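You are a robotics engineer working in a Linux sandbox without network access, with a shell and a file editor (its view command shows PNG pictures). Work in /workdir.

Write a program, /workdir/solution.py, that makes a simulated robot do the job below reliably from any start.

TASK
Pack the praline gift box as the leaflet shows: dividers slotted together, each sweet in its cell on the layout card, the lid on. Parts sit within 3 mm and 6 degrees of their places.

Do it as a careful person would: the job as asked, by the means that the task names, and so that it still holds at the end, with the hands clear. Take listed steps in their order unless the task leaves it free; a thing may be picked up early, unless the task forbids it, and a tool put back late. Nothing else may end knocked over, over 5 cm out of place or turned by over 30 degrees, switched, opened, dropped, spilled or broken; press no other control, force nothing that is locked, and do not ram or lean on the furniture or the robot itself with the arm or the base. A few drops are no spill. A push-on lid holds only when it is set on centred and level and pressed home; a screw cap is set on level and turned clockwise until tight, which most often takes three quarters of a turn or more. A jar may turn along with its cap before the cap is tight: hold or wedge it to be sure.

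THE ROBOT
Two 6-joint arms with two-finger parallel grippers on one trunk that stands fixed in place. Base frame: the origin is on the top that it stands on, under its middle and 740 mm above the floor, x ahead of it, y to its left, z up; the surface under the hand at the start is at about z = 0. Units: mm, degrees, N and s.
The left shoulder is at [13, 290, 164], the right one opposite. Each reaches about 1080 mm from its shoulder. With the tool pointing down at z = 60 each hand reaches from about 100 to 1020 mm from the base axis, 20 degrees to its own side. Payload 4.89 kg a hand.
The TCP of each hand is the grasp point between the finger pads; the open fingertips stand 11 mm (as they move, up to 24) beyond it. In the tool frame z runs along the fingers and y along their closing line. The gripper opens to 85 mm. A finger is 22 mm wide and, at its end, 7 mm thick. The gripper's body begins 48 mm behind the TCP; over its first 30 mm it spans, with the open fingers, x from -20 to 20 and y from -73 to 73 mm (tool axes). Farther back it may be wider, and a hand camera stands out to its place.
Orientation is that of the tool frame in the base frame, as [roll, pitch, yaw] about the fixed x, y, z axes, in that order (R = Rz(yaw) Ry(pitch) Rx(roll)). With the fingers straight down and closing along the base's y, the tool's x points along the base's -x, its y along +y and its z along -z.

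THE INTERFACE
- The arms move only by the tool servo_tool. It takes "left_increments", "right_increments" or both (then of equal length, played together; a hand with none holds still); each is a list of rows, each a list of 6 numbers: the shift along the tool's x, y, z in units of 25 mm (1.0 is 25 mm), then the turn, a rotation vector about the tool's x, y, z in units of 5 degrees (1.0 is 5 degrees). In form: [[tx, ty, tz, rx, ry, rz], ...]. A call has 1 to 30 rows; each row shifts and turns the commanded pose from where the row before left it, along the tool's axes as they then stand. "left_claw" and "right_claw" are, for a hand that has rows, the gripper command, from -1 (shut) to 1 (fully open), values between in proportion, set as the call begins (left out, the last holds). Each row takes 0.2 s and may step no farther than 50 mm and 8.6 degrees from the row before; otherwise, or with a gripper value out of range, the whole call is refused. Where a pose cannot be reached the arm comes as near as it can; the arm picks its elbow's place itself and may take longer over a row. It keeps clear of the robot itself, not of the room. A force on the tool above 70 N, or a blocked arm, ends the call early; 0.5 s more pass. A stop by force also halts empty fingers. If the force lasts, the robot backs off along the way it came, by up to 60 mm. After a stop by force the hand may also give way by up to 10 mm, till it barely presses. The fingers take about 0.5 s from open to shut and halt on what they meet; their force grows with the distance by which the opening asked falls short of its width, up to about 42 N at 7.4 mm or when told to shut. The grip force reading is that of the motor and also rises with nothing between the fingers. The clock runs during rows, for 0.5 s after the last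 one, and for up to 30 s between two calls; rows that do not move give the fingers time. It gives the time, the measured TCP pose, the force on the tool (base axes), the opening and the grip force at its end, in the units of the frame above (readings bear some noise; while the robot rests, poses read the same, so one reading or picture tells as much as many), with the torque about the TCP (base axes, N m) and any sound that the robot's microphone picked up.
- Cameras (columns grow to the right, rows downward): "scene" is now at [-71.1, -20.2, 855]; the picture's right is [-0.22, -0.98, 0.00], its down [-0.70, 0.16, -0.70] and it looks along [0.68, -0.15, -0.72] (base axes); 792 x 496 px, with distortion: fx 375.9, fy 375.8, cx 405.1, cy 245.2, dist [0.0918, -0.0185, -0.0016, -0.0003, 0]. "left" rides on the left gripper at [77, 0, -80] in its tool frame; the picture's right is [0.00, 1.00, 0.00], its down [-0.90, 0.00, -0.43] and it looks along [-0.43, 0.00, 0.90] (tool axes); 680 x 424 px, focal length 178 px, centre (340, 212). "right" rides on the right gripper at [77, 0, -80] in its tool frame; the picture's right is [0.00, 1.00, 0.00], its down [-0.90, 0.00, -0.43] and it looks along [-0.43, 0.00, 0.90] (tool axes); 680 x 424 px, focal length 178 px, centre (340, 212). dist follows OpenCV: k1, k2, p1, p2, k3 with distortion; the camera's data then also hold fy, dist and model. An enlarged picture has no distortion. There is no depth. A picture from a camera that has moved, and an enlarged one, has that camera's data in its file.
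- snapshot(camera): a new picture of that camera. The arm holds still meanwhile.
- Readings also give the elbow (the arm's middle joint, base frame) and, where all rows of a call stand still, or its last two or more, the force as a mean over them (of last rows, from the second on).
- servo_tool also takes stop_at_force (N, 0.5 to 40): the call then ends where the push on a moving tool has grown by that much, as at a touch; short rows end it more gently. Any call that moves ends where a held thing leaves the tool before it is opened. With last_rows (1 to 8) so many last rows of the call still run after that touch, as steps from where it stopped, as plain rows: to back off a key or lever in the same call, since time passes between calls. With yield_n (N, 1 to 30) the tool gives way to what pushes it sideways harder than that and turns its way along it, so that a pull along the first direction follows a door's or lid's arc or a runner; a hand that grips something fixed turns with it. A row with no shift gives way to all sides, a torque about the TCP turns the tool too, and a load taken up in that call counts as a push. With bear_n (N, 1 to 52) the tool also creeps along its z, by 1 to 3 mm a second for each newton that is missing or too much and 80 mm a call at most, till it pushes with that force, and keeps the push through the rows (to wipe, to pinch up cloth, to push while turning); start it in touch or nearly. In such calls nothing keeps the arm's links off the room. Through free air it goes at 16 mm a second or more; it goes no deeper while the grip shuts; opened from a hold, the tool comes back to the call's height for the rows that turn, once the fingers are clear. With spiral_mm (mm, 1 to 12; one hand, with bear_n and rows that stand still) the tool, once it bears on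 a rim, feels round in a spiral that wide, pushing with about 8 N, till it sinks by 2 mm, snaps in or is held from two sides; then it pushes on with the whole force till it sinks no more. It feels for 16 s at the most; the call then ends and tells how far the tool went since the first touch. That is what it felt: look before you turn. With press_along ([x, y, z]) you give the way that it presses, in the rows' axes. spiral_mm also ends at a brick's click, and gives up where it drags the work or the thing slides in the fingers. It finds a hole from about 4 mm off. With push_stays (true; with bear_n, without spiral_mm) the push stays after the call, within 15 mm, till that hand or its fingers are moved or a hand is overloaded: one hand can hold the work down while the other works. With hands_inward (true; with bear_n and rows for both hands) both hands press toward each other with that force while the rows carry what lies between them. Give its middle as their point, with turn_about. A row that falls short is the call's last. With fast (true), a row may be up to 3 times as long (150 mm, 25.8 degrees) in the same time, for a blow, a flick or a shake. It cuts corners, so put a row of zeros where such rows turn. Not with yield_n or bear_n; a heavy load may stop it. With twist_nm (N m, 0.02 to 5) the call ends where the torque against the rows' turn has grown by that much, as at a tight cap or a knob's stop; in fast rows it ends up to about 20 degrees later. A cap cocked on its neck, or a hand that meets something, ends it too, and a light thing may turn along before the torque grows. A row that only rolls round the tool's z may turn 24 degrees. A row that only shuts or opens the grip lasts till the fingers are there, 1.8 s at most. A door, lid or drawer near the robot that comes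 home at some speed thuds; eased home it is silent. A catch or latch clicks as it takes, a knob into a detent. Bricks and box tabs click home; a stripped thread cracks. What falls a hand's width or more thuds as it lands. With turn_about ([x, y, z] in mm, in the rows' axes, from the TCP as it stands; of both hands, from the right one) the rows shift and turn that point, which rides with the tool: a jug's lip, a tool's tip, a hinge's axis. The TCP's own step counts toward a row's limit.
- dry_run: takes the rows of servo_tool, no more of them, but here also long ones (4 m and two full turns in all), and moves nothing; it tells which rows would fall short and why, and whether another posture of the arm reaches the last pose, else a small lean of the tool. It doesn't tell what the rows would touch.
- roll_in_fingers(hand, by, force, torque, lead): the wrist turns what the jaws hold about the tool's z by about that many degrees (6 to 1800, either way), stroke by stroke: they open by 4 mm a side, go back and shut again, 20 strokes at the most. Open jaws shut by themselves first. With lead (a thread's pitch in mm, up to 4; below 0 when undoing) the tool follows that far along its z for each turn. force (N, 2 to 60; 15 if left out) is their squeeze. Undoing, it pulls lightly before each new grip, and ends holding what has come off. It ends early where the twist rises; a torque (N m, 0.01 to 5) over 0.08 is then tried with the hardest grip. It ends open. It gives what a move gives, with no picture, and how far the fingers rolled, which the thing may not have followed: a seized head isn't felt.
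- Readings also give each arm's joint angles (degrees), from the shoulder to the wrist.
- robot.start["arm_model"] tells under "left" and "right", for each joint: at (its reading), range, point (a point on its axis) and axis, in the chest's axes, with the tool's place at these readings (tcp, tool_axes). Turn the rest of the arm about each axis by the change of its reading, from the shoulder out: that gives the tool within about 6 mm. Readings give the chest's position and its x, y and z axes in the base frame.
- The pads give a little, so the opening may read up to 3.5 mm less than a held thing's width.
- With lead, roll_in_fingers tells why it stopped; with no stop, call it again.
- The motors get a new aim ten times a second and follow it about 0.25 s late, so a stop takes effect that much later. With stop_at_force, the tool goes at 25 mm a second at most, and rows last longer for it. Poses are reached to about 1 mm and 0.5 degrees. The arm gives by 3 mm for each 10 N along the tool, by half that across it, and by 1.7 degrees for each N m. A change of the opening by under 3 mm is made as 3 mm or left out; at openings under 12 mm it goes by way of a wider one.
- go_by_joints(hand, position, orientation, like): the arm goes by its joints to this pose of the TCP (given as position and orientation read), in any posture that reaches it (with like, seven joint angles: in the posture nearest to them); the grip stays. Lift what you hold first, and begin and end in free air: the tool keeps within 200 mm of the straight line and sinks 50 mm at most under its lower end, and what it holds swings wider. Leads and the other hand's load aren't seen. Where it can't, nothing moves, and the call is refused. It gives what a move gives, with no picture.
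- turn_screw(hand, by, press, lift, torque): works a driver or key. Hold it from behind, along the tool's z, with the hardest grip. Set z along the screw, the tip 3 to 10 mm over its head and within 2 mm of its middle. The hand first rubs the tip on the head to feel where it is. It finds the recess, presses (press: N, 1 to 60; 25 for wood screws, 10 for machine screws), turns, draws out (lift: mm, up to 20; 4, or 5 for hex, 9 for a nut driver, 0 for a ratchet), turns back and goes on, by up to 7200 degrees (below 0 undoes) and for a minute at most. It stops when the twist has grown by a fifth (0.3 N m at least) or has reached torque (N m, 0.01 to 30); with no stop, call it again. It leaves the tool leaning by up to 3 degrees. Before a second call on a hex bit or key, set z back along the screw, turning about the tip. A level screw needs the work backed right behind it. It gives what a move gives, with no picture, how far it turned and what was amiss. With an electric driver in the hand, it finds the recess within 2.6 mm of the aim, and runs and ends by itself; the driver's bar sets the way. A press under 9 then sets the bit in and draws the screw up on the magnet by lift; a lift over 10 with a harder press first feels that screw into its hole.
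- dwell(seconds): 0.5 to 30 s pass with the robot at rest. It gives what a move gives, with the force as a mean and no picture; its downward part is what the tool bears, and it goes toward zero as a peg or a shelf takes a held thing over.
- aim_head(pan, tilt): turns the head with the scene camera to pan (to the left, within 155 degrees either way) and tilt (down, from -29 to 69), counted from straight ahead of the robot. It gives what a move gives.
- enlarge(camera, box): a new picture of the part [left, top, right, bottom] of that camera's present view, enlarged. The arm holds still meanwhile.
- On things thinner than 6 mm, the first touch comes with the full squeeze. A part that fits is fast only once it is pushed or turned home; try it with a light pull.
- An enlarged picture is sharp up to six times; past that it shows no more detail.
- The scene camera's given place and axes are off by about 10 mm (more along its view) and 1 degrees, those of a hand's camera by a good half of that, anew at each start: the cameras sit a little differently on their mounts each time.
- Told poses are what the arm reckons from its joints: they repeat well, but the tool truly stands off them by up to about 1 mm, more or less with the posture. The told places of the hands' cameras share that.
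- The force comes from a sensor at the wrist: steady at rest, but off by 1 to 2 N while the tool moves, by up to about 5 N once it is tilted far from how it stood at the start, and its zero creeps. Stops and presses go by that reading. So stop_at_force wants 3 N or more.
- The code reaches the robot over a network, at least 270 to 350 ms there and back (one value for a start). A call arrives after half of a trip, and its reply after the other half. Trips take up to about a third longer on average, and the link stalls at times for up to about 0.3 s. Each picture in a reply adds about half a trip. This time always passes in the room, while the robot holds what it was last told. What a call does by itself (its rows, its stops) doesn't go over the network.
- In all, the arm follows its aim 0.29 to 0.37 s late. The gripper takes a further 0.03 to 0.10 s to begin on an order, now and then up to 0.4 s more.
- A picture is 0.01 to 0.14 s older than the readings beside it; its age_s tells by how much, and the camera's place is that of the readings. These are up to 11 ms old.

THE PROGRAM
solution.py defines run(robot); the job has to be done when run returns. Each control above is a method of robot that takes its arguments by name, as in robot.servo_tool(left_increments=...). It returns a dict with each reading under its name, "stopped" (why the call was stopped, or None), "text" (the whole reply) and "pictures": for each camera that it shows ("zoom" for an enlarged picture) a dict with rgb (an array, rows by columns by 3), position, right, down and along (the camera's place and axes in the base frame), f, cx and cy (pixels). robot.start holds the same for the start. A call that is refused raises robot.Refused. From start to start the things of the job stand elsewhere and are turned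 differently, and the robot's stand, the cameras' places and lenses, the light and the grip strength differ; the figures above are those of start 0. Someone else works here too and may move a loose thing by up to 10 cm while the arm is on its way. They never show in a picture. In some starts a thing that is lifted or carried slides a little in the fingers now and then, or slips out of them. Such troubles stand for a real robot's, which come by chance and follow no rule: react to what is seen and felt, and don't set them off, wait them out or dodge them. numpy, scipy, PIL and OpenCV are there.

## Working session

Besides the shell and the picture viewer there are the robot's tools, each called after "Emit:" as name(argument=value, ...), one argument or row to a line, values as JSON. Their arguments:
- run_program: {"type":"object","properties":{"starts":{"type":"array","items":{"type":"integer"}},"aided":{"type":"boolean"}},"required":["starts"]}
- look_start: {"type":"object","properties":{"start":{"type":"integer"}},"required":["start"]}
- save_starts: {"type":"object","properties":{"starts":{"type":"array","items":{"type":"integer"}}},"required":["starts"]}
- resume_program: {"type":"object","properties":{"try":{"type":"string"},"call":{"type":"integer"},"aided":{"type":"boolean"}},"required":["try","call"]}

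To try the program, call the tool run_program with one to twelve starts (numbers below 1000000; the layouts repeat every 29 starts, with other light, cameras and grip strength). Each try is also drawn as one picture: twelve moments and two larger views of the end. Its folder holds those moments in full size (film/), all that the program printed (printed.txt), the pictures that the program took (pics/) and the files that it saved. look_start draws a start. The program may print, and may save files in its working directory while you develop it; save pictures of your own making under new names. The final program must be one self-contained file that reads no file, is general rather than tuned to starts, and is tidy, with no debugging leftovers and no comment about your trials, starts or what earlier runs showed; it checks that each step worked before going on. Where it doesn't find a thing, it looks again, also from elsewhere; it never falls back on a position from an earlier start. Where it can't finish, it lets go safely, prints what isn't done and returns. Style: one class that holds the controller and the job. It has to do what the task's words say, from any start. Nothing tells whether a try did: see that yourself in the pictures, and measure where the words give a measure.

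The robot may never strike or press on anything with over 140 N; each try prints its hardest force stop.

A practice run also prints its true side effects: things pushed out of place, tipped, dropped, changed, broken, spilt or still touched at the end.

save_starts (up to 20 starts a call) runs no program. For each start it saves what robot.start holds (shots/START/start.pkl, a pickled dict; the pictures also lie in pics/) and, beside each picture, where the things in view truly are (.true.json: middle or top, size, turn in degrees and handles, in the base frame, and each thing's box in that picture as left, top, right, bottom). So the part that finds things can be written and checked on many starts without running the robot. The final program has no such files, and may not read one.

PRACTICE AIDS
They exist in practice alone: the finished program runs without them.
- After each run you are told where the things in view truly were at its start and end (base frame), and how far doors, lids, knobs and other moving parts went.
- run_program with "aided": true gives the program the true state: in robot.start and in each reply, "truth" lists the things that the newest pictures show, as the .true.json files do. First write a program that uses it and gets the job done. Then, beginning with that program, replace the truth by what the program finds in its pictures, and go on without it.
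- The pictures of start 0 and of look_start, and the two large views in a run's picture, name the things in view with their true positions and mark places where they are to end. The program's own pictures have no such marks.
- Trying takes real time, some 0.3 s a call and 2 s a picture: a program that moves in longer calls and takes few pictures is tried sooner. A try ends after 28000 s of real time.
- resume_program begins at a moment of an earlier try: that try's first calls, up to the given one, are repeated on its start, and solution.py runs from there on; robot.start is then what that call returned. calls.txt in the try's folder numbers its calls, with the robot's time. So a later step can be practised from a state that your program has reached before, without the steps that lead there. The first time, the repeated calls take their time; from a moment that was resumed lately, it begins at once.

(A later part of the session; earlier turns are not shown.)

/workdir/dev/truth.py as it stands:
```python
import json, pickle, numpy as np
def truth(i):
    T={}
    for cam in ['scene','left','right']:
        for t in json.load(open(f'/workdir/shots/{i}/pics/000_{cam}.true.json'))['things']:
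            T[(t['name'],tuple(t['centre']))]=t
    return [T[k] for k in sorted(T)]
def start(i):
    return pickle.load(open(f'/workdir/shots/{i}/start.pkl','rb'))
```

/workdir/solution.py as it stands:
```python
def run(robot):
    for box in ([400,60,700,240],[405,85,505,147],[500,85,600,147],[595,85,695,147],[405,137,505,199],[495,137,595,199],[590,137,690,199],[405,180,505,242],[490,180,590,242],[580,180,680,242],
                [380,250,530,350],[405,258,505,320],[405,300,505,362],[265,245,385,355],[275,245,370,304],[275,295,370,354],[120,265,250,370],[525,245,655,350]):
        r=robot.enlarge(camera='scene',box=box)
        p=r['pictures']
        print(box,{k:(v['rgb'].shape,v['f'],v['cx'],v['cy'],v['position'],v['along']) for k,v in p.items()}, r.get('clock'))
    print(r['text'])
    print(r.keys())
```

View /workdir/dev/a.png

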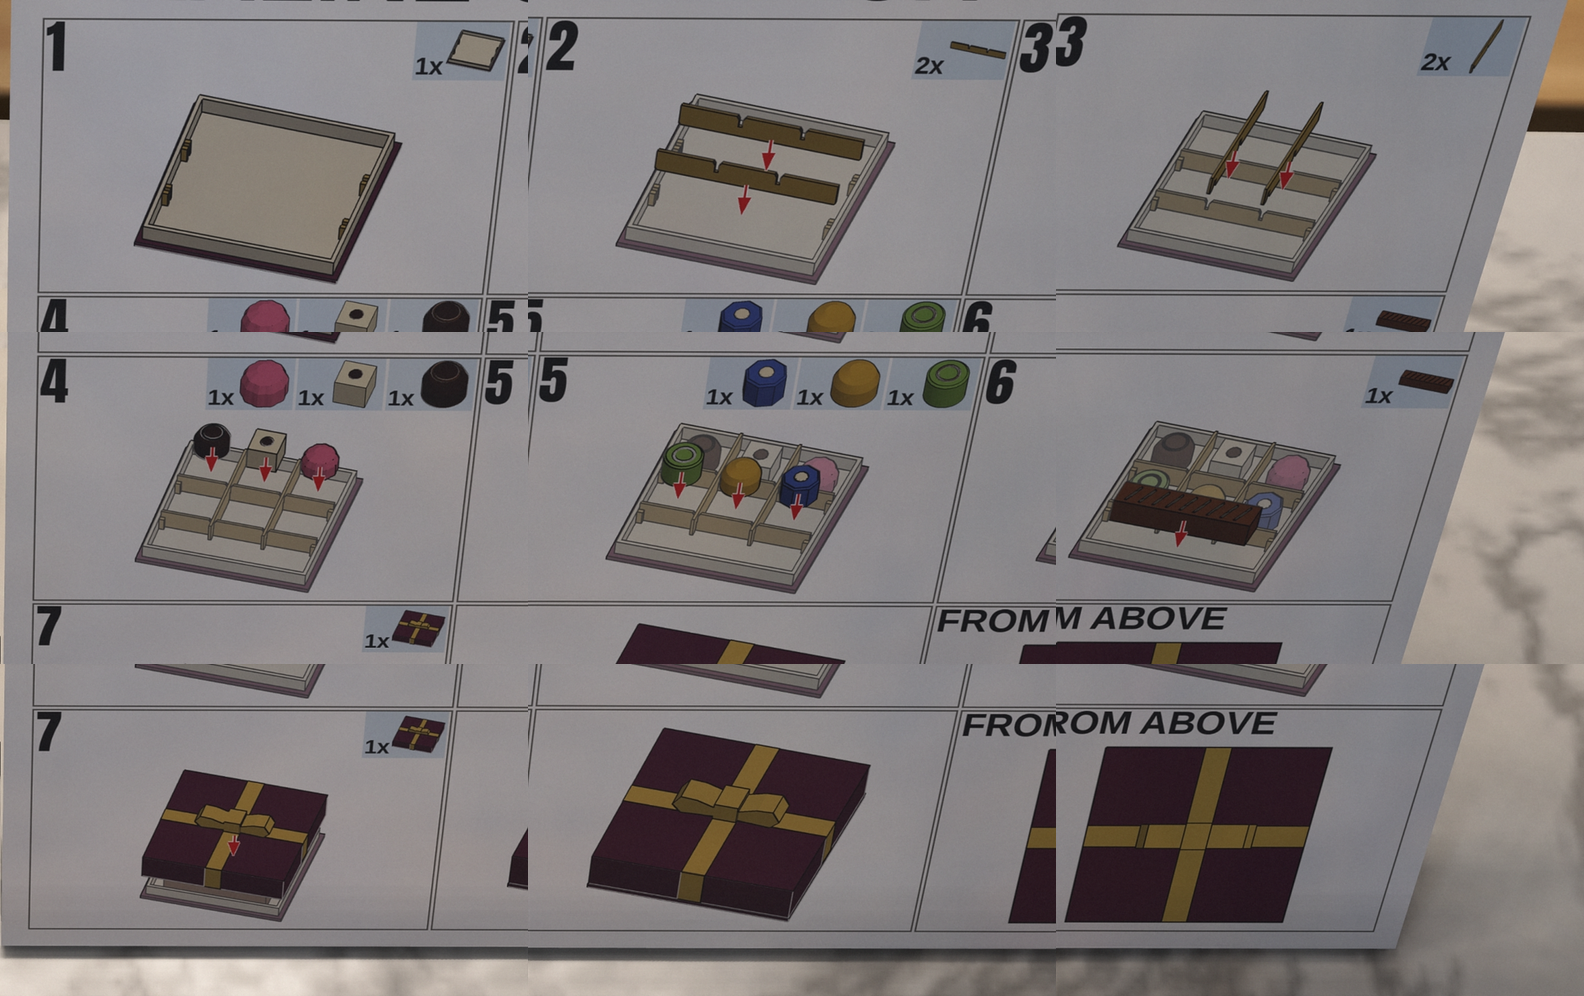

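View /workdir/dev/b.png

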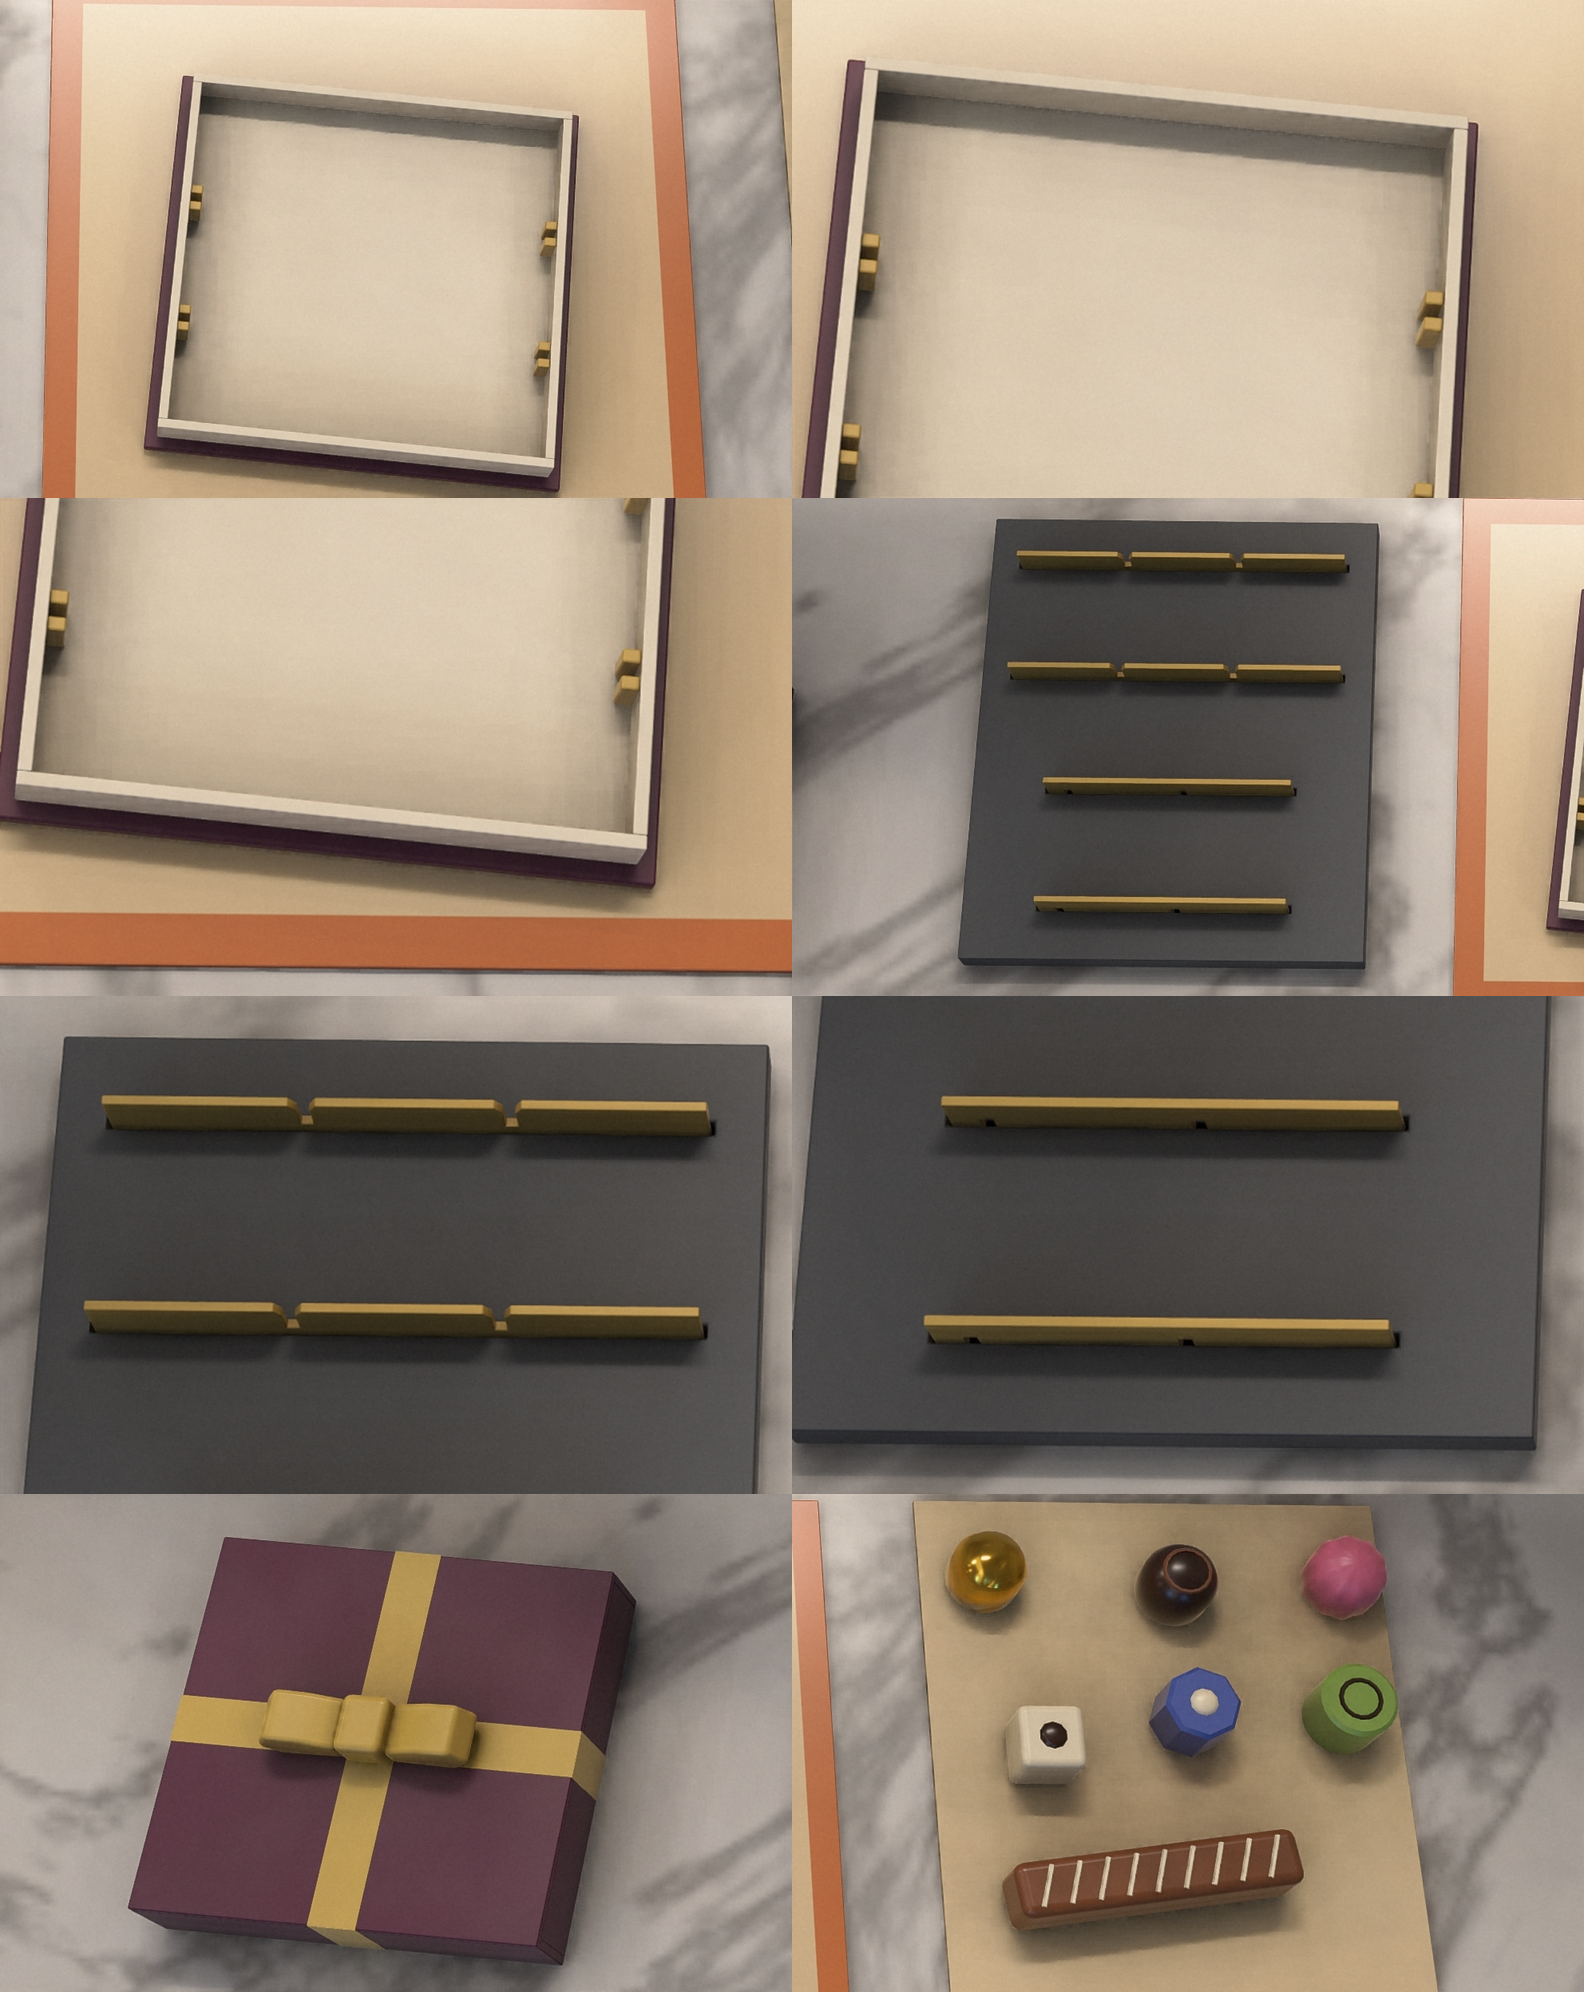

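View /workdir/runs/004_start1/film.png

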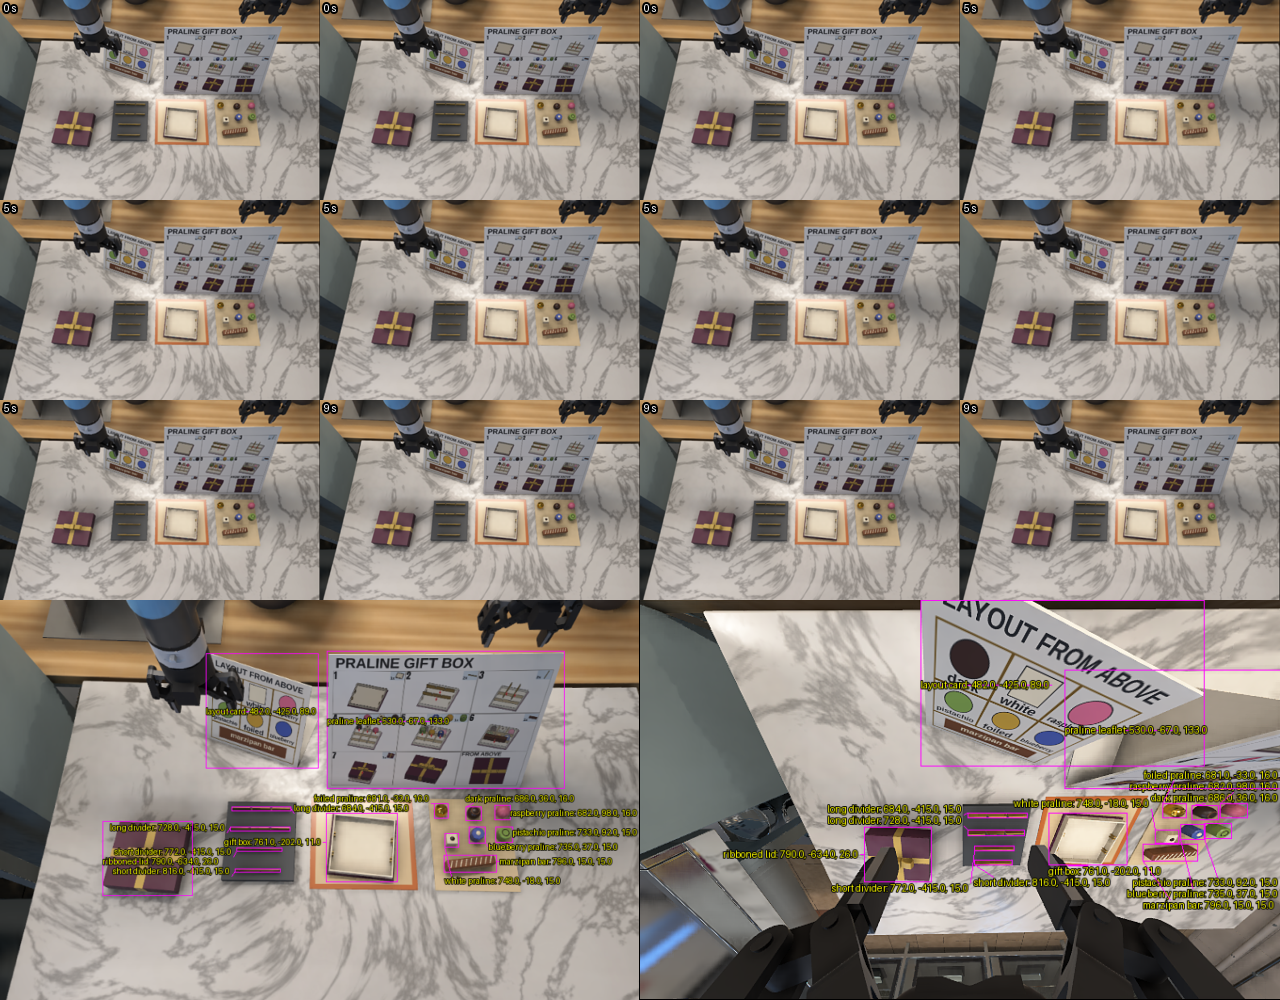

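```bash
cd /workdir
cat > dev/explib.py <<'E'
import numpy as np, pickle, cv2
from scipy.spatial.transform import Rotation as Rot
np.set_printoptions(precision=2, suppress=True, linewidth=200)
def Rof(o): return Rot.from_euler('xyz',o,degrees=True).as_matrix()
def down(yaw,tilt=0):
    return Rot.from_euler('z',yaw,degrees=True).as_matrix()@np.diag([1.,-1,-1])@Rot.from_euler('y',tilt,degrees=True).as_matrix()
class X:
    def __init__(s,robot):
        s.r=robot; s.last=robot.start; s.log=[]
        s.cmd={h:(np.array(s.last[h+'_position'],float),Rof(s.last[h+'_orientation'])) for h in('left','right')}
    def pose(s,h): return np.array(s.last[h+'_position'],float),Rof(s.last[h+'_orientation'])
    def sync(s,h): s.cmd[h]=s.pose(h)
    def go(s,h,p,R=None,step=40,claw=None,extra=0,**kw):
        p0,R0=s.cmd[h]; p=np.array(p,float); R=R0 if R is None else R
        rv=Rot.from_matrix(R0.T@R).as_rotvec(degrees=True)
        n=max(1,int(np.ceil(max(np.linalg.norm(p-p0)/step,np.linalg.norm(rv)/8))))
        rows=[]
        for k in range(n):
            Rk=R0@Rot.from_rotvec(rv*k/n,degrees=True).as_matrix()
            rows.append(list(map(float,np.r_[Rk.T@(p-p0)/n/25,rv/n/5])))
        rows+=[[0.]*6]*extra
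        if claw is not None: kw[h+'_claw']=claw
        while rows:
            s.last=s.r.servo_tool(**{h+'_increments':rows[:30]},**kw); rows=rows[30:]
            if s.last['stopped']: break
        s.cmd[h]=(p,R)
        q,Q=s.pose(h)
        print(h,'t',s.last['clock'],'want',p,'err',q-p,Rot.from_matrix(Q@R.T).as_rotvec(degrees=True),'F',s.last[h+'_force'],'gap',s.last[h+'_finger_gap'],s.last[h+'_grip_force'],'stop',s.last['stopped'],list(s.last.get('pictures',{})))
        return s.last
    def pic(s,h,box=None,tag=''):
        r=s.r.enlarge(camera=h,box=box) if box else s.r.snapshot(camera=h)
        p=r['pictures']['zoom' if box else h]
        s.log.append(dict(tag=tag,cam=h,box=box,pic=p,left=s.pose('left'),right=s.pose('right'),truth=r.get('truth'),gap={k:s.last[k+'_finger_gap'] for k in('left','right')}))
        return p
    def save(s): pickle.dump(s.log,open('log.pkl','wb'))
    def true(s,name,r=None): return [t for t in (r or s.r.start)['truth'] if t['name']==name]
E
cat > dev/e1.py <<'E'
def run(robot):
    x=X(robot)
    print(type(robot.start['truth']), robot.start['truth'][0])
    h='right'
    p,R=x.pose(h)
    r=x.go(h,[p[0],p[1],340]); print(r['text']); print(r.keys())
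    x.go(h,[740,-300,300],down(180))
    x.pic(h,tag='high')
    c=np.array([761,-202,0.])
    for yaw,z,back,tilt in [(180,110,30,0),(90,110,30,0),(0,110,30,0),(90,110,30,0),(180,110,30,0),(270,110,30,0),(270,70,-10,0)]:
        R=down(yaw,tilt)
        x.go(h,c+[0,0,z]-R[:,0]*back,R)
        x.pic(h,tag='box')
        x.pic(h,[205,85,475,254],tag='boxz')
    print(x.last['text'])
    R=down(270)
    for b in ([230,70,343,141],[337,70,450,141],[283,70,396,141],[283,190,396,261]): x.pic(h,b,tag='boxzz')
    x.go(h,[700,-415,110],down(180)); x.pic(h,tag='rack'); x.pic(h,[205,85,475,254],tag='rackz')
    x.go(h,[790,-415,80],down(180)); x.pic(h,tag='rack'); x.pic(h,[205,85,475,254],tag='rackz')
    for c in (1,0.5,0,-0.3,-0.5,-0.7,-1):
        x.go(h,[790,-415,80],claw=c,extra=3); x.pic(h,[170,180,510,392],tag='fingers')
    x.save()
E
cat dev/explib.py dev/e1.py > solution.py
```

```text
(no output)
```

Emit:
run_program(
  starts=[1],
  aided=true,
)

```text
start 1: the program ran to its end; ended at 58 s after 48 calls; force stops 0; side effects: none; picture: runs/005_start1/film.png
truly, at the start (base frame, mm): gift box middle [761.0, -202.0, 11.0], turned 85.0 degrees; long divider middle [728.0, -415.0, 15.0], turned 90.0 degrees; short divider middle [816.0, -415.0, 15.0], turned 90.0 degrees; long divider middle [684.0, -415.0, 15.0], turned 90.0 degrees; short divider middle [772.0, -415.0, 15.0], turned 90.0 degrees; dark praline middle [686.0, 36.0, 16.0], turned 90.0 degrees; white praline middle [748.0, -18.0, 15.0], turned 90.0 degrees; raspberry praline middle [682.0, 98.0, 16.0], turned 89.0 degrees; pistachio praline middle [733.0, 92.0, 15.0], turned 105.0 degrees; foiled praline middle [681.0, -33.0, 16.0], turned 72.0 degrees; blueberry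 praline middle [735.0, 37.0, 15.0], turned 93.0 degrees; marzipan bar middle [796.0, 15.0, 15.0], turned 98.0 degrees; ribboned lid middle [790.0, -634.0, 26.0], turned 85.0 degrees; layout card middle [482.0, -425.0, 89.0], turned 70.0 degrees; praline leaflet middle [530.0, -67.0, 133.0], turned 91.0 degrees
truly, at the end (base frame, mm): gift box middle [761.0, -202.0, 11.0], turned 85.0 degrees; long divider middle [728.0, -415.0, 15.0], turned 90.0 degrees; short divider middle [816.0, -415.0, 15.0], turned 90.0 degrees; long divider middle [684.0, -415.0, 15.0], turned 90.0 degrees; short divider middle [772.0, -415.0, 15.0], turned 90.0 degrees; dark praline middle [686.0, 36.0, 16.0], turned 90.0 degrees; white praline middle [748.0, -18.0, 15.0], turned 90.0 degrees; raspberry praline middle [682.0, 98.0, 16.0], turned 89.0 degrees; pistachio praline middle [733.0, 92.0, 15.0], turned 105.0 degrees; foiled praline middle [681.0, -33.0, 16.0], turned 72.0 degrees; blueberry praline middle [735.0, 37.0, 15.0], turned 93.0 degrees; marzipan bar middle [796.0, 15.0, 15.0], turned 98.0 degrees; ribboned lid middle [790.0, -634.0, 26.0], turned 85.0 degrees; praline leaflet middle [530.0, -67.0, 133.0], turned 91.0 degrees; layout card middle [482.0, -425.0, 89.0], turned 70.0 degrees
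gap 85.2 0.1 stop None []
right t 15.3 want [ 731. -202.  110.] err [ 3.4 -5.   0.1] [ 0.11 -0.09 11.2 ] F [0.6, -0.9, 0.2] gap 85.2 0.0 stop None []
right t 19.7 want [ 761. -232.  110.] err [ 9.7  1.3 -0.6] [ 0.19  0.12 11.2 ] F [-0.2, 0.3, 0.7] gap 85.2 0.0 stop None []
right t 24.1 want [ 791. -202.  110.] err [3.1 6.9 0.1] [ 0.2   0.02 11.3 ] F [0.1, -0.6, 0.1] gap 85.2 0.1 stop None []
right t 28.5 want [ 761. -172.  110.] err [-2.9  0.4  0.1] [-0.01  0.1  11.5 ] F [0.2, 0.1, -0.3] gap 85.2 0.0 stop None []
right t 30.8 want [ 761. -212.   70.] err [ 5.   1.8 -0.4] [ 0.09  0.11 11.3 ] F [-1.0, -0.4, 0.1] gap 85.2 0.1 stop None []
clock: 30.8
left_position: [473.1, 41.0, 302.1]
left_orientation: [-180.0, 0.0, -180.0]
left_force: [0.0, 0.2, -0.3]
left_torque: [-0.03, 0.01, 0.0]
left_finger_gap: 85.2
left_grip_force: 0.0
left_joint angles: [28.7, 7.3, 0.0, 88.7, 96.1, 89.9, 28.7]
left_elbow: [104.2, 387.9, 585.9]
right_position: [766.0, -210.2, 69.6]
right_orientation: [179.9, 0.1, -78.7]
right_force: [-1.0, -0.4, 0.1]
right_torque: [0.05, -0.14, 0.02]
right_finger_gap: 85.2
right_grip_force: 0.1
right_joint angles: [6.0, 40.3, 0.0, 76.4, 116.6, 89.9, -95.3]
right_elbow: [332.0, -383.9, 488.1]
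right joints allow a turn about the tool's z of: [270.0, -80.0]
chest position: [0.0, 0.2, 164.0]
chest axes: [[1.0, 0.0, 0.0], [0.0, 1.0, 0.0], [0.0, 0.0, 1.0]]
right t 37.3 want [ 700. -415.  110.] err [46.1 -6.7 -0.7] [ 0.33 -0.27 11.  ] F [0.0, -0.1, 0.4] gap 85.2 0.0 stop None []
right t 40.0 want [ 790. -415.   80.] err [44.8 11.2 -1.2] [ 0.31 -0.07 11.2 ] F [-0.9, -0.4, 0.7] gap 85.2 0.0 stop None []
right t 42.8 want [ 790. -415.   80.] err [44.5 10.7 -1.2] [ 0.3   0.03 11.2 ] F [-0.4, -0.2, 0.6] gap 85.2 0.1 stop None []
right t 45.3 want [ 790. -415.   80.] err [44.5 10.7 -1.2] [ 0.3   0.03 11.2 ] F [-0.5, 0.0, 0.6] gap 64.0 0.1 stop None []
right t 47.8 want [ 790. -415.   80.] err [44.5 10.7 -1.3] [ 0.3   0.03 11.2 ] F [-1.0, -0.4, 0.8] gap 42.0 0.0 stop None []
right t 50.2 want [ 790. -415.   80.] err [44.5 10.7 -1.3] [ 0.3   0.03 11.2 ] F [-0.5, -0.2, 0.5] gap 30.0 0.1 stop None []
right t 52.7 want [ 790. -415.   80.] err [44.5 10.8 -1.3] [ 0.3   0.03 11.2 ] F [-0.7, -0.1, 0.7] gap 21.1 0.0 stop None []
right t 55.2 want [ 790. -415.   80.] err [44.5 10.8 -1.4] [ 0.3   0.03 11.2 ] F [-0.5, -0.1, 0.8] gap 13.2 0.1 stop None []
right t 57.6 want [ 790. -415.   80.] err [44.5 10.8 -1.4] [ 0.3   0.03 11.2 ] F [-0.7, 0.3, 0.7] gap 0.0 25.7 stop None []
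```

```bash
cd /workdir; head -42 runs/005_start1/printed.txt | cut -c1-260; ls runs/005_start1 runs/005_start1/pics | head -20
```

```text
<class 'list'> {'name': 'gift box', 'centre': [761.0, -202.0, 11.0], 'size': [138.0, 132.0, 18.0], 'yaw': 85.0, 'tilt': 0, 'foot_top_z': [2.0, 20.0]}
right t 1.4 want [ 582.1 -493.2  340. ] err [-0.2  0.1  0.5] [ 0.  -0.1  0. ] F [-0.2, -0.3, -0.4] gap 85.2 0.0 stop None []
clock: 1.4
left_position: [473.0, 40.8, 302.1]
left_orientation: [-180.0, 0.0, -180.0]
left_force: [-0.1, 0.0, 0.2]
left_torque: [0.0, -0.02, 0.01]
left_finger_gap: 85.2
left_grip_force: 0.1
left_joint angles: [28.7, 7.4, 0.0, 88.7, 96.0, 90.0, 28.7]
left_elbow: [104.2, 387.9, 585.9]
right_position: [581.9, -493.1, 340.5]
right_orientation: [180.0, 0.1, -180.0]
right_force: [-0.2, -0.3, -0.4]
right_torque: [0.03, -0.04, 0.01]
right_finger_gap: 85.2
right_grip_force: 0.0
right_joint angles: [-22.7, 2.3, 0.0, 88.6, 91.0, 90.0, -22.7]
right_elbow: [79.0, -420.1, 589.0]
right joints allow a turn about the tool's z of: [190.0, -150.0]
chest position: [0.0, 0.2, 164.0]
chest axes: [[1.0, 0.0, 0.0], [0.0, 1.0, 0.0], [0.0, 0.0, 1.0]]
dict_keys(['stopped', 'text', 'clock', 'left_position', 'left_orientation', 'left_force', 'left_torque', 'left_finger_gap', 'left_grip_force', 'left_joint angles', 'left_elbow', 'right_position', 'right_orientation', 'right_force', 'right_torque', 'right_finge
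right t 3.9 want [ 740. -300.  300.] err [0.3 0.3 0.2] [0. 0. 0.] F [-0.2, -0.1, 0.0] gap 85.2 0.1 stop None []
right t 6.8 want [ 791. -202.  110.] err [ 0.8 -0.1 -0.7] [0. 0. 0.] F [-0.2, 0.1, 0.5] gap 85.2 0.0 stop None []
right t 11.1 want [ 761. -232.  110.] err [ 0.  -0.4 -0.4] [-0.  -0.2  0. ] F [0.1, -0.1, -0.2] gap 85.2 0.1 stop None []
right t 15.3 want [ 731. -202.  110.] err [ 3.4 -5.   0.1] [ 0.11 -0.09 11.2 ] F [0.6, -0.9, 0.2] gap 85.2 0.0 stop None []
right t 19.7 want [ 761. -232.  110.] err [ 9.7  1.3 -0.6] [ 0.19  0.12 11.2 ] F [-0.2, 0.3, 0.7] gap 85.2 0.0 stop None []
right t 24.1 want [ 791. -202.  110.] err [3.1 6.9 0.1] [ 0.2   0.02 11.3 ] F [0.1, -0.6, 0.1] gap 85.2 0.1 stop None []
right t 28.5 want [ 761. -172.  110.] err [-2.9  0.4  0.1] [-0.01  0.1  11.5 ] F [0.2, 0.1, -0.3] gap 85.2 0.0 stop None []
right t 30.8 want [ 761. -212.   70.] err [ 5.   1.8 -0.4] [ 0.09  0.11 11.3 ] F [-1.0, -0.4, 0.1] gap 85.2 0.1 stop None []
clock: 30.8
left_position: [473.1, 41.0, 302.1]
left_orientation: [-180.0, 0.0, -180.0]
left_force: [0.0, 0.2, -0.3]
left_torque: [-0.03, 0.01, 0.0]
left_finger_gap: 85.2
left_grip_force: 0.0
left_joint angles: [28.7, 7.3, 0.0, 88.7, 96.1, 89.9, 28.7]
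left_elbow: [104.2, 387.9, 585.9]
right_position: [766.0, -210.2, 69.6]
right_orientation: [179.9, 0.1, -78.7]
runs/005_start1:
calls.txt
film
film.png
log.pkl
pics
printed.txt
solution.py

runs/005_start1/pics:
000_left.json
000_left.png
000_right.json
000_right.png
000_scene.json
000_scene.png
003_right.json
003_right.png
006_right.json
006_right.png
```

```bash
cd /workdir; cat > dev/mont.py <<'E'
import sys, numpy as np, cv2
def mont(ims,path,cols=2,w=None):
    ims=[np.ascontiguousarray(i if i.ndim==3 else np.dstack([i]*3)) for i in ims]
    if w: ims=[cv2.resize(i,(w,int(i.shape[0]*w/i.shape[1])),interpolation=cv2.INTER_AREA if w<i.shape[1] else cv2.INTER_CUBIC) for i in ims]
    H=max(i.shape[0] for i in ims); W=max(i.shape[1] for i in ims)
    rows=-(-len(ims)//cols); M=np.zeros((rows*H,cols*W,3),np.uint8)
    for k,i in enumerate(ims): M[k//cols*H:k//cols*H+i.shape[0],k%cols*W:k%cols*W+i.shape[1]]=i
    cv2.imwrite(path,M[...,::-1])
E
cd dev; python3 -c "
import pickle
from mont import *
L=pickle.load(open('../runs/005_start1/log.pkl','rb'))
for i,l in enumerate(L): print(i,l['tag'],l['box'],l['pic']['rgb'].shape,l['pic']['f'],l['pic']['cx'],l['pic']['cy'])
mont([L[i]['pic']['rgb'] for i in (0,1,2,14,15,16,23,29)],'a.png')
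"
```

```text
0 high None (424, 680, 3) 178.1 340.0 212.0
1 box None (424, 680, 3) 178.1 340.0 212.0
2 boxz [205, 85, 475, 254] (424, 680, 3) 446.8 340.0 318.6
3 box None (424, 680, 3) 178.1 340.0 212.0
4 boxz [205, 85, 475, 254] (424, 680, 3) 446.8 340.0 318.6
5 box None (424, 680, 3) 178.1 340.0 212.0
6 boxz [205, 85, 475, 254] (424, 680, 3) 446.8 340.0 318.6
7 box None (424, 680, 3) 178.1 340.0 212.0
8 boxz [205, 85, 475, 254] (424, 680, 3) 446.8 340.0 318.6
9 box None (424, 680, 3) 178.1 340.0 212.0
10 boxz [205, 85, 475, 254] (424, 680, 3) 446.8 340.0 318.6
11 box None (424, 680, 3) 178.1 340.0 212.0
12 boxz [205, 85, 475, 254] (424, 680, 3) 446.8 340.0 318.6
13 box None (424, 680, 3) 178.1 340.0 212.0
14 boxz [205, 85, 475, 254] (424, 680, 3) 446.8 340.0 318.6
15 boxzz [230, 70, 343, 141] (424, 680, 3) 1063.5 659.5 848.0
16 boxzz [337, 70, 450, 141] (424, 680, 3) 1063.5 20.5 848.0
17 boxzz [283, 70, 396, 141] (424, 680, 3) 1063.5 343.0 848.0
18 boxzz [283, 190, 396, 261] (424, 680, 3) 1063.5 343.0 131.4
19 rack None (424, 680, 3) 178.1 340.0 212.0
20 rackz [205, 85, 475, 254] (424, 680, 3) 446.8 340.0 318.6
21 rack None (424, 680, 3) 178.1 340.0 212.0
22 rackz [205, 85, 475, 254] (424, 680, 3) 446.8 340.0 318.6
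23 fingers [170, 180, 510, 392] (424, 680, 3) 356.2 340.0 64.0
24 fingers [170, 180, 510, 392] (424, 680, 3) 356.2 340.0 64.0
25 fingers [170, 180, 510, 392] (424, 680, 3) 356.2 340.0 64.0
26 fingers [170, 180, 510, 392] (424, 680, 3) 356.2 340.0 64.0
27 fingers [170, 180, 510, 392] (424, 680, 3) 356.2 340.0 64.0
28 fingers [170, 180, 510, 392] (424, 680, 3) 356.2 340.0 64.0
29 fingers [170, 180, 510, 392] (424, 680, 3) 356.2 340.0 64.0
```

View /workdir/dev/a.png

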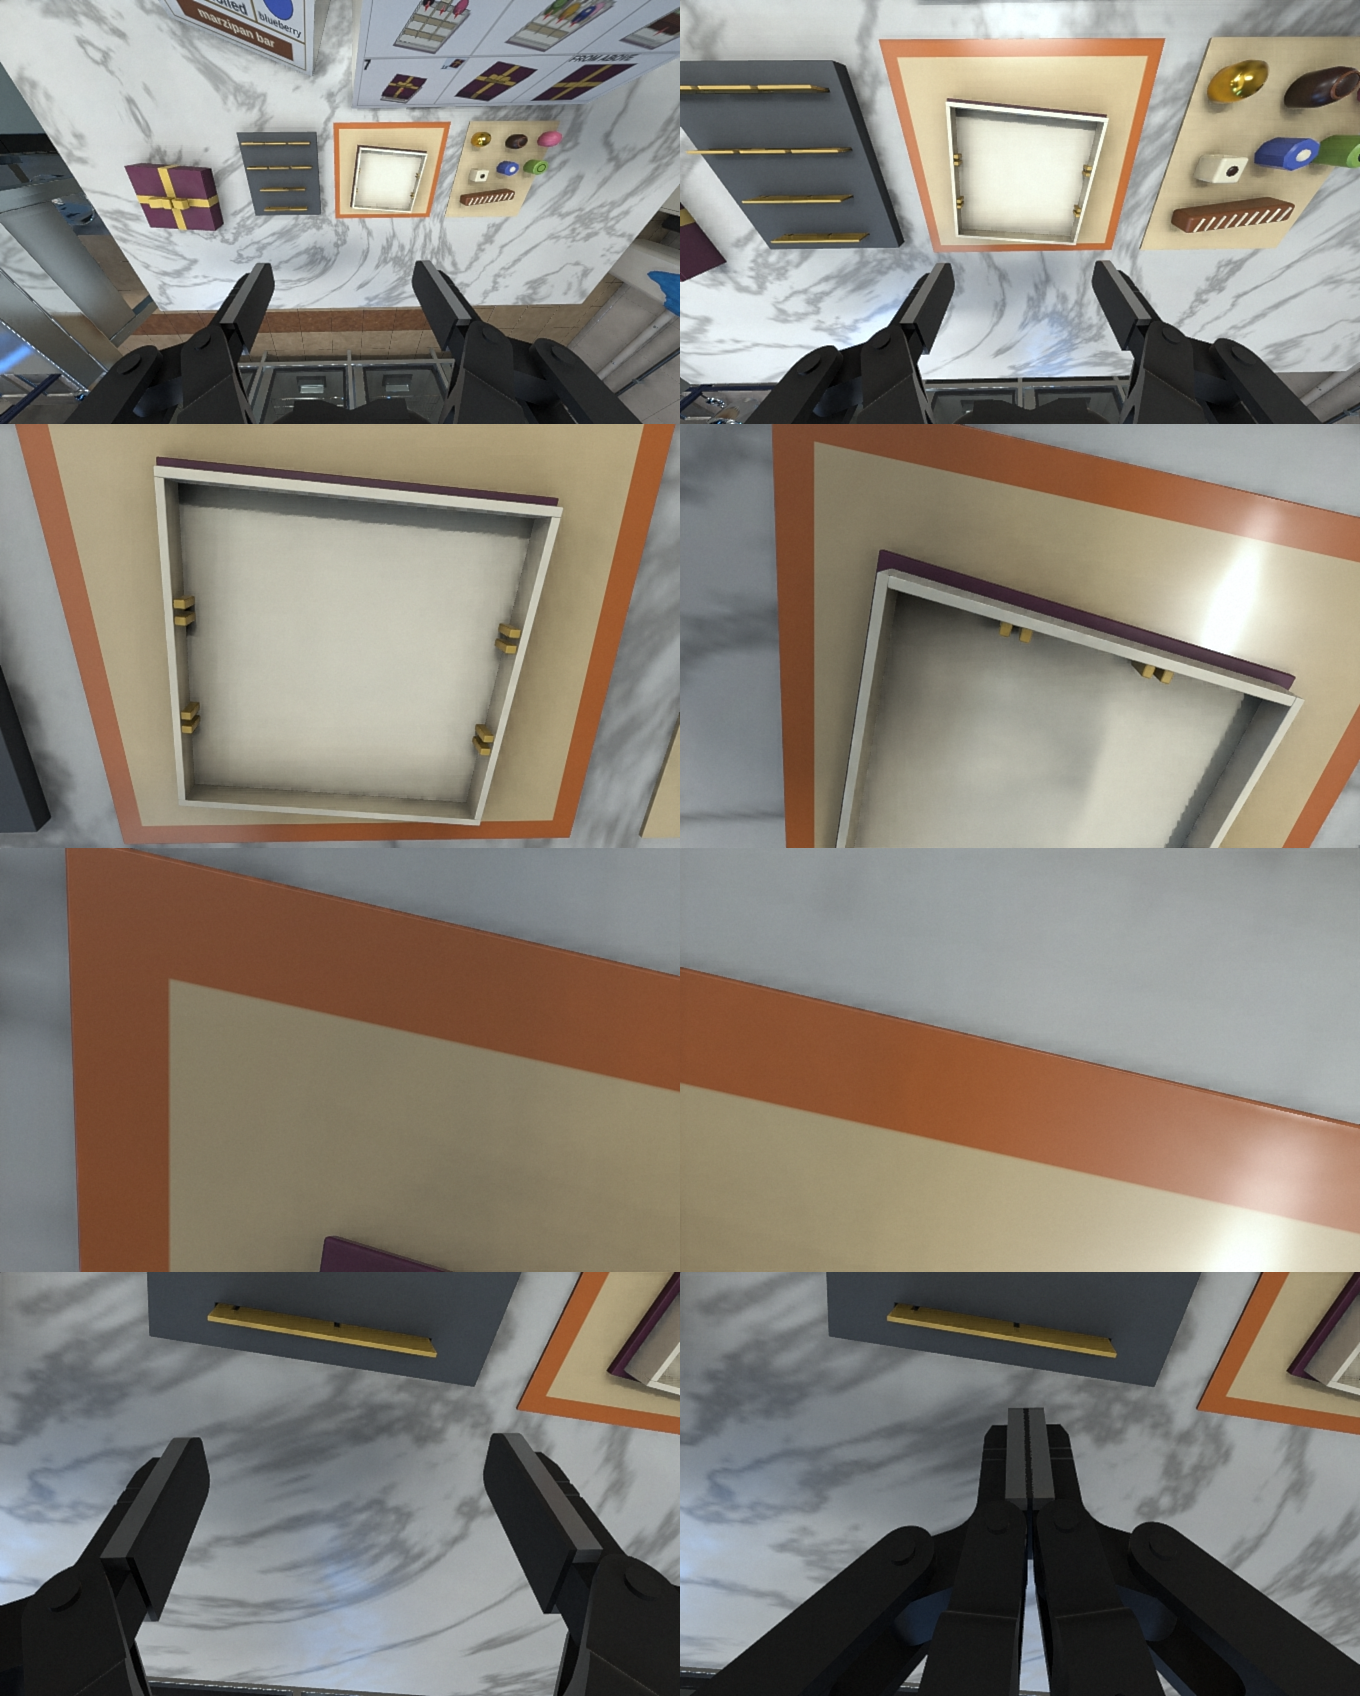

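```bash
cd /workdir/dev; cat > geo.py <<'E'
import numpy as np, cv2, json
from PIL import Image
from scipy.spatial.transform import Rotation as Rot
np.set_printoptions(precision=2, suppress=True, linewidth=200)
def load(path):
    d=json.load(open(path.replace('.png','.json'))); d={k:(np.array(v) if isinstance(v,list) else v) for k,v in d.items()}
    d['rgb']=np.array(Image.open(path).convert('RGB')); return d
def proj(p,X):
    d=X-p['position']; z=d@p['along']; x=d@p['right']/z; y=d@p['down']/z
    return np.stack([p['f']*x+p['cx'],p.get('fy',p['f'])*y+p['cy']],-1)
def rect(p,c,yaw,z,half,s):
    u=np.arange(-half[0],half[0],1/s); v=np.arange(half[1],-half[1],-1/s)
    U,V=np.meshgrid(u,v); a=np.radians(yaw)
    X=np.stack([c[0]+U*np.cos(a)-V*np.sin(a),c[1]+U*np.sin(a)+V*np.cos(a),np.full_like(U,z)],-1)
    q=proj(p,X).astype(np.float32)-0.5
    return cv2.remap(p['rgb'],q[...,0],q[...,1],cv2.INTER_CUBIC)
E
python3 -c "
from geo import *
from mont import *
p=load('../runs/004_start1/pics/011_zoom.png')
a=rect(p,(761,-202),85,20,(90,90),5)
p=load('../runs/004_start1/pics/015_zoom.png')
b=rect(p,(750,-415),90,25,(90,90),5)
mont([a,b],'a.png')
"
```

```text
(no output)
```

View /workdir/dev/a.png

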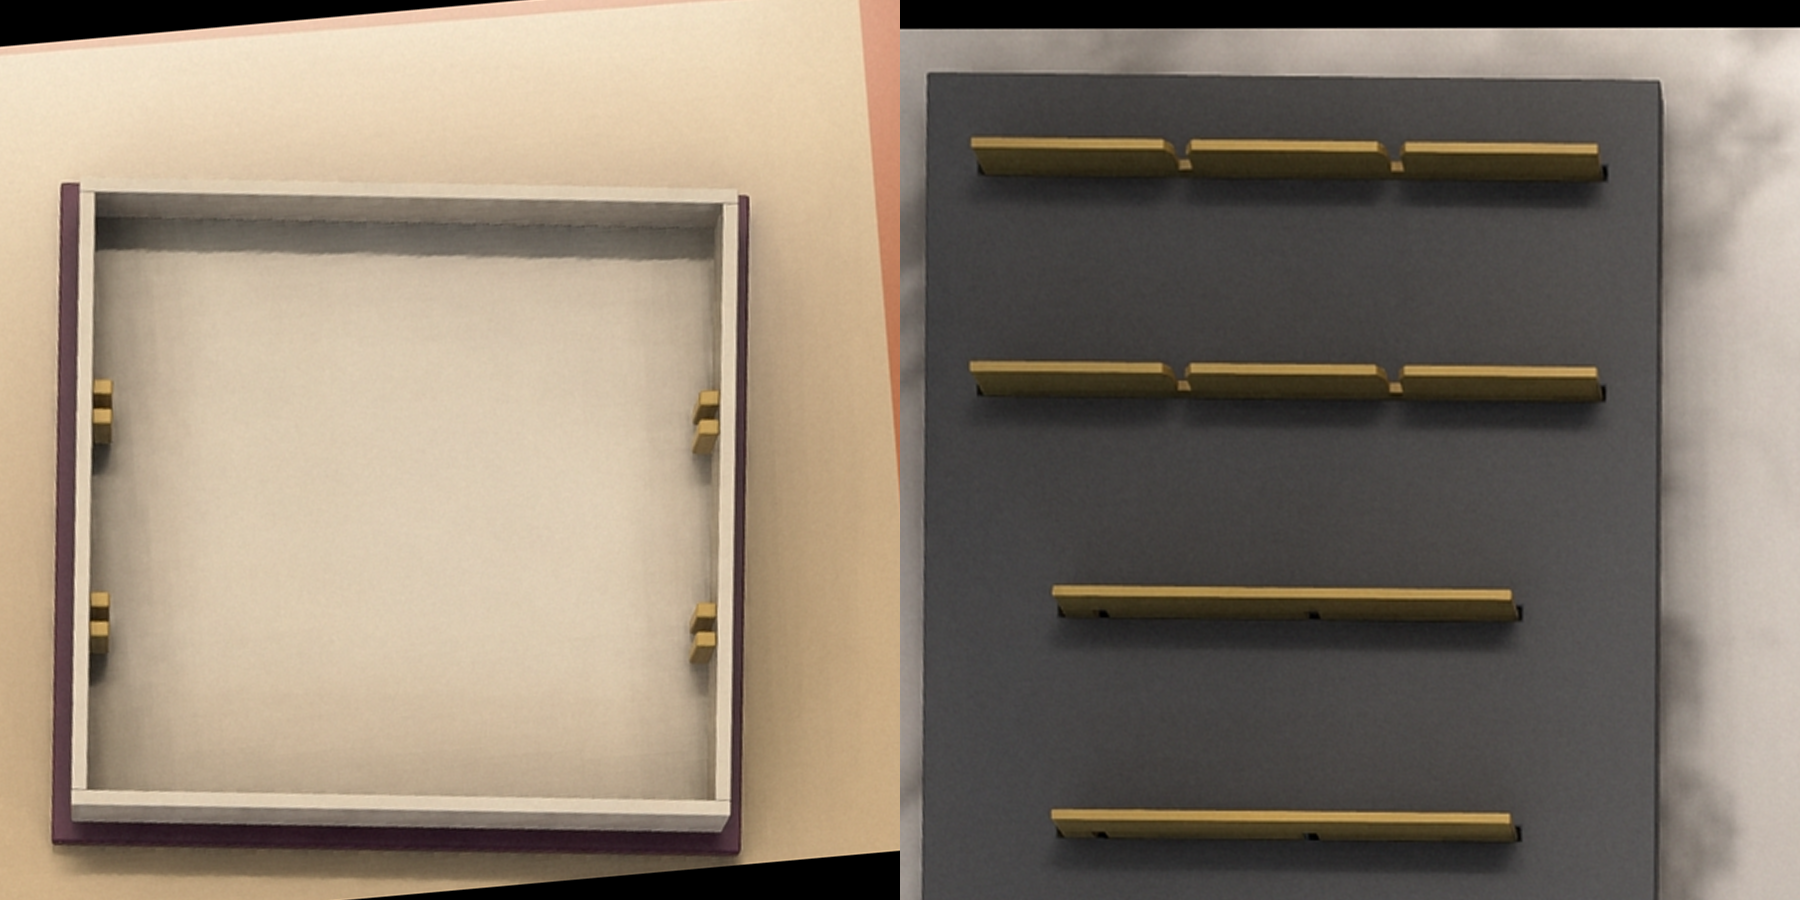

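```bash
cd /workdir/dev; cat >> geo.py <<'E'
def back(p,uv,z):
    uv=np.array(uv,float).reshape(-1,2)
    K=np.array([[p['f'],0,p['cx']],[0,p.get('fy',p['f']),p['cy']],[0,0,1]])
    xy=cv2.undistortPoints(uv[:,None],K,np.array(p.get('dist',np.zeros(5)),float))[:,0]
    d=xy[:,:1]*p['right']+xy[:,1:]*p['down']+p['along']
    return p['position']+d*((z-p['position'][2])/d[:,2])[:,None]
def projd(p,X):
    d=X-p['position']; z=d@p['along']; x=d@p['right']/z; y=d@p['down']/z
    if 'dist' in p:
        k1,k2,p1,p2,k3=p['dist']; r=x*x+y*y; g=1+r*(k1+r*(k2+r*k3))
        x,y=x*g+2*p1*x*y+p2*(r+2*x*x),y*g+p1*(r+2*y*y)+2*p2*x*y
    return np.stack([p['f']*x+p['cx'],p.get('fy',p['f'])*y+p['cy']],-1)
E
python3 -c "
from geo import *
from mont import *
from truth import *
p=start(1)['pictures']['scene']
print(back(p,[(407,68),(698,66)],265), back(p,[(405,232),(647,234)],0), back(p,[(384,358),(518,358),(514,246),(386,246)],2))
ims=[]
for i in (7,3,15):
  p=start(i)['pictures']['scene']
  for n,(w,L) in (('praline leaflet',(240,320)),('layout card',(140,220))):
    t=[t for t in truth(i) if t['name']==n][0]; a=np.radians(t['yaw']); u=np.array([np.cos(a),np.sin(a),0]); v=np.array([-np.sin(a),np.cos(a),0])
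    lean=np.radians(20); o=np.r_[t['centre'][:2],0]-v*t['size'][1]/2
    U,S=np.meshgrid(np.linspace(-w,w,600),np.linspace(L-20,-20,int(600*L/2/w)))
    X=o+U[...,None]*u+S[...,None]*(v*np.sin(lean)+np.array([0,0,np.cos(lean)]))
    q=projd(p,X).astype(np.float32)-.5
    ims.append(cv2.remap(p['rgb'],q[...,0],q[...,1],cv2.INTER_CUBIC))
mont(ims,'a.png')
"
```

```text
[[ 478.62 -284.6   265.  ]
 [ 480.48  138.84  265.  ]] [[ 629.85 -287.37   -0.  ]
 [ 633.63  144.11    0.  ]] [[ 858.46 -321.88    2.  ]
 [ 857.6   -99.67    2.  ]
 [ 657.65  -92.8     2.  ]
 [ 657.98 -321.32    2.  ]]
```

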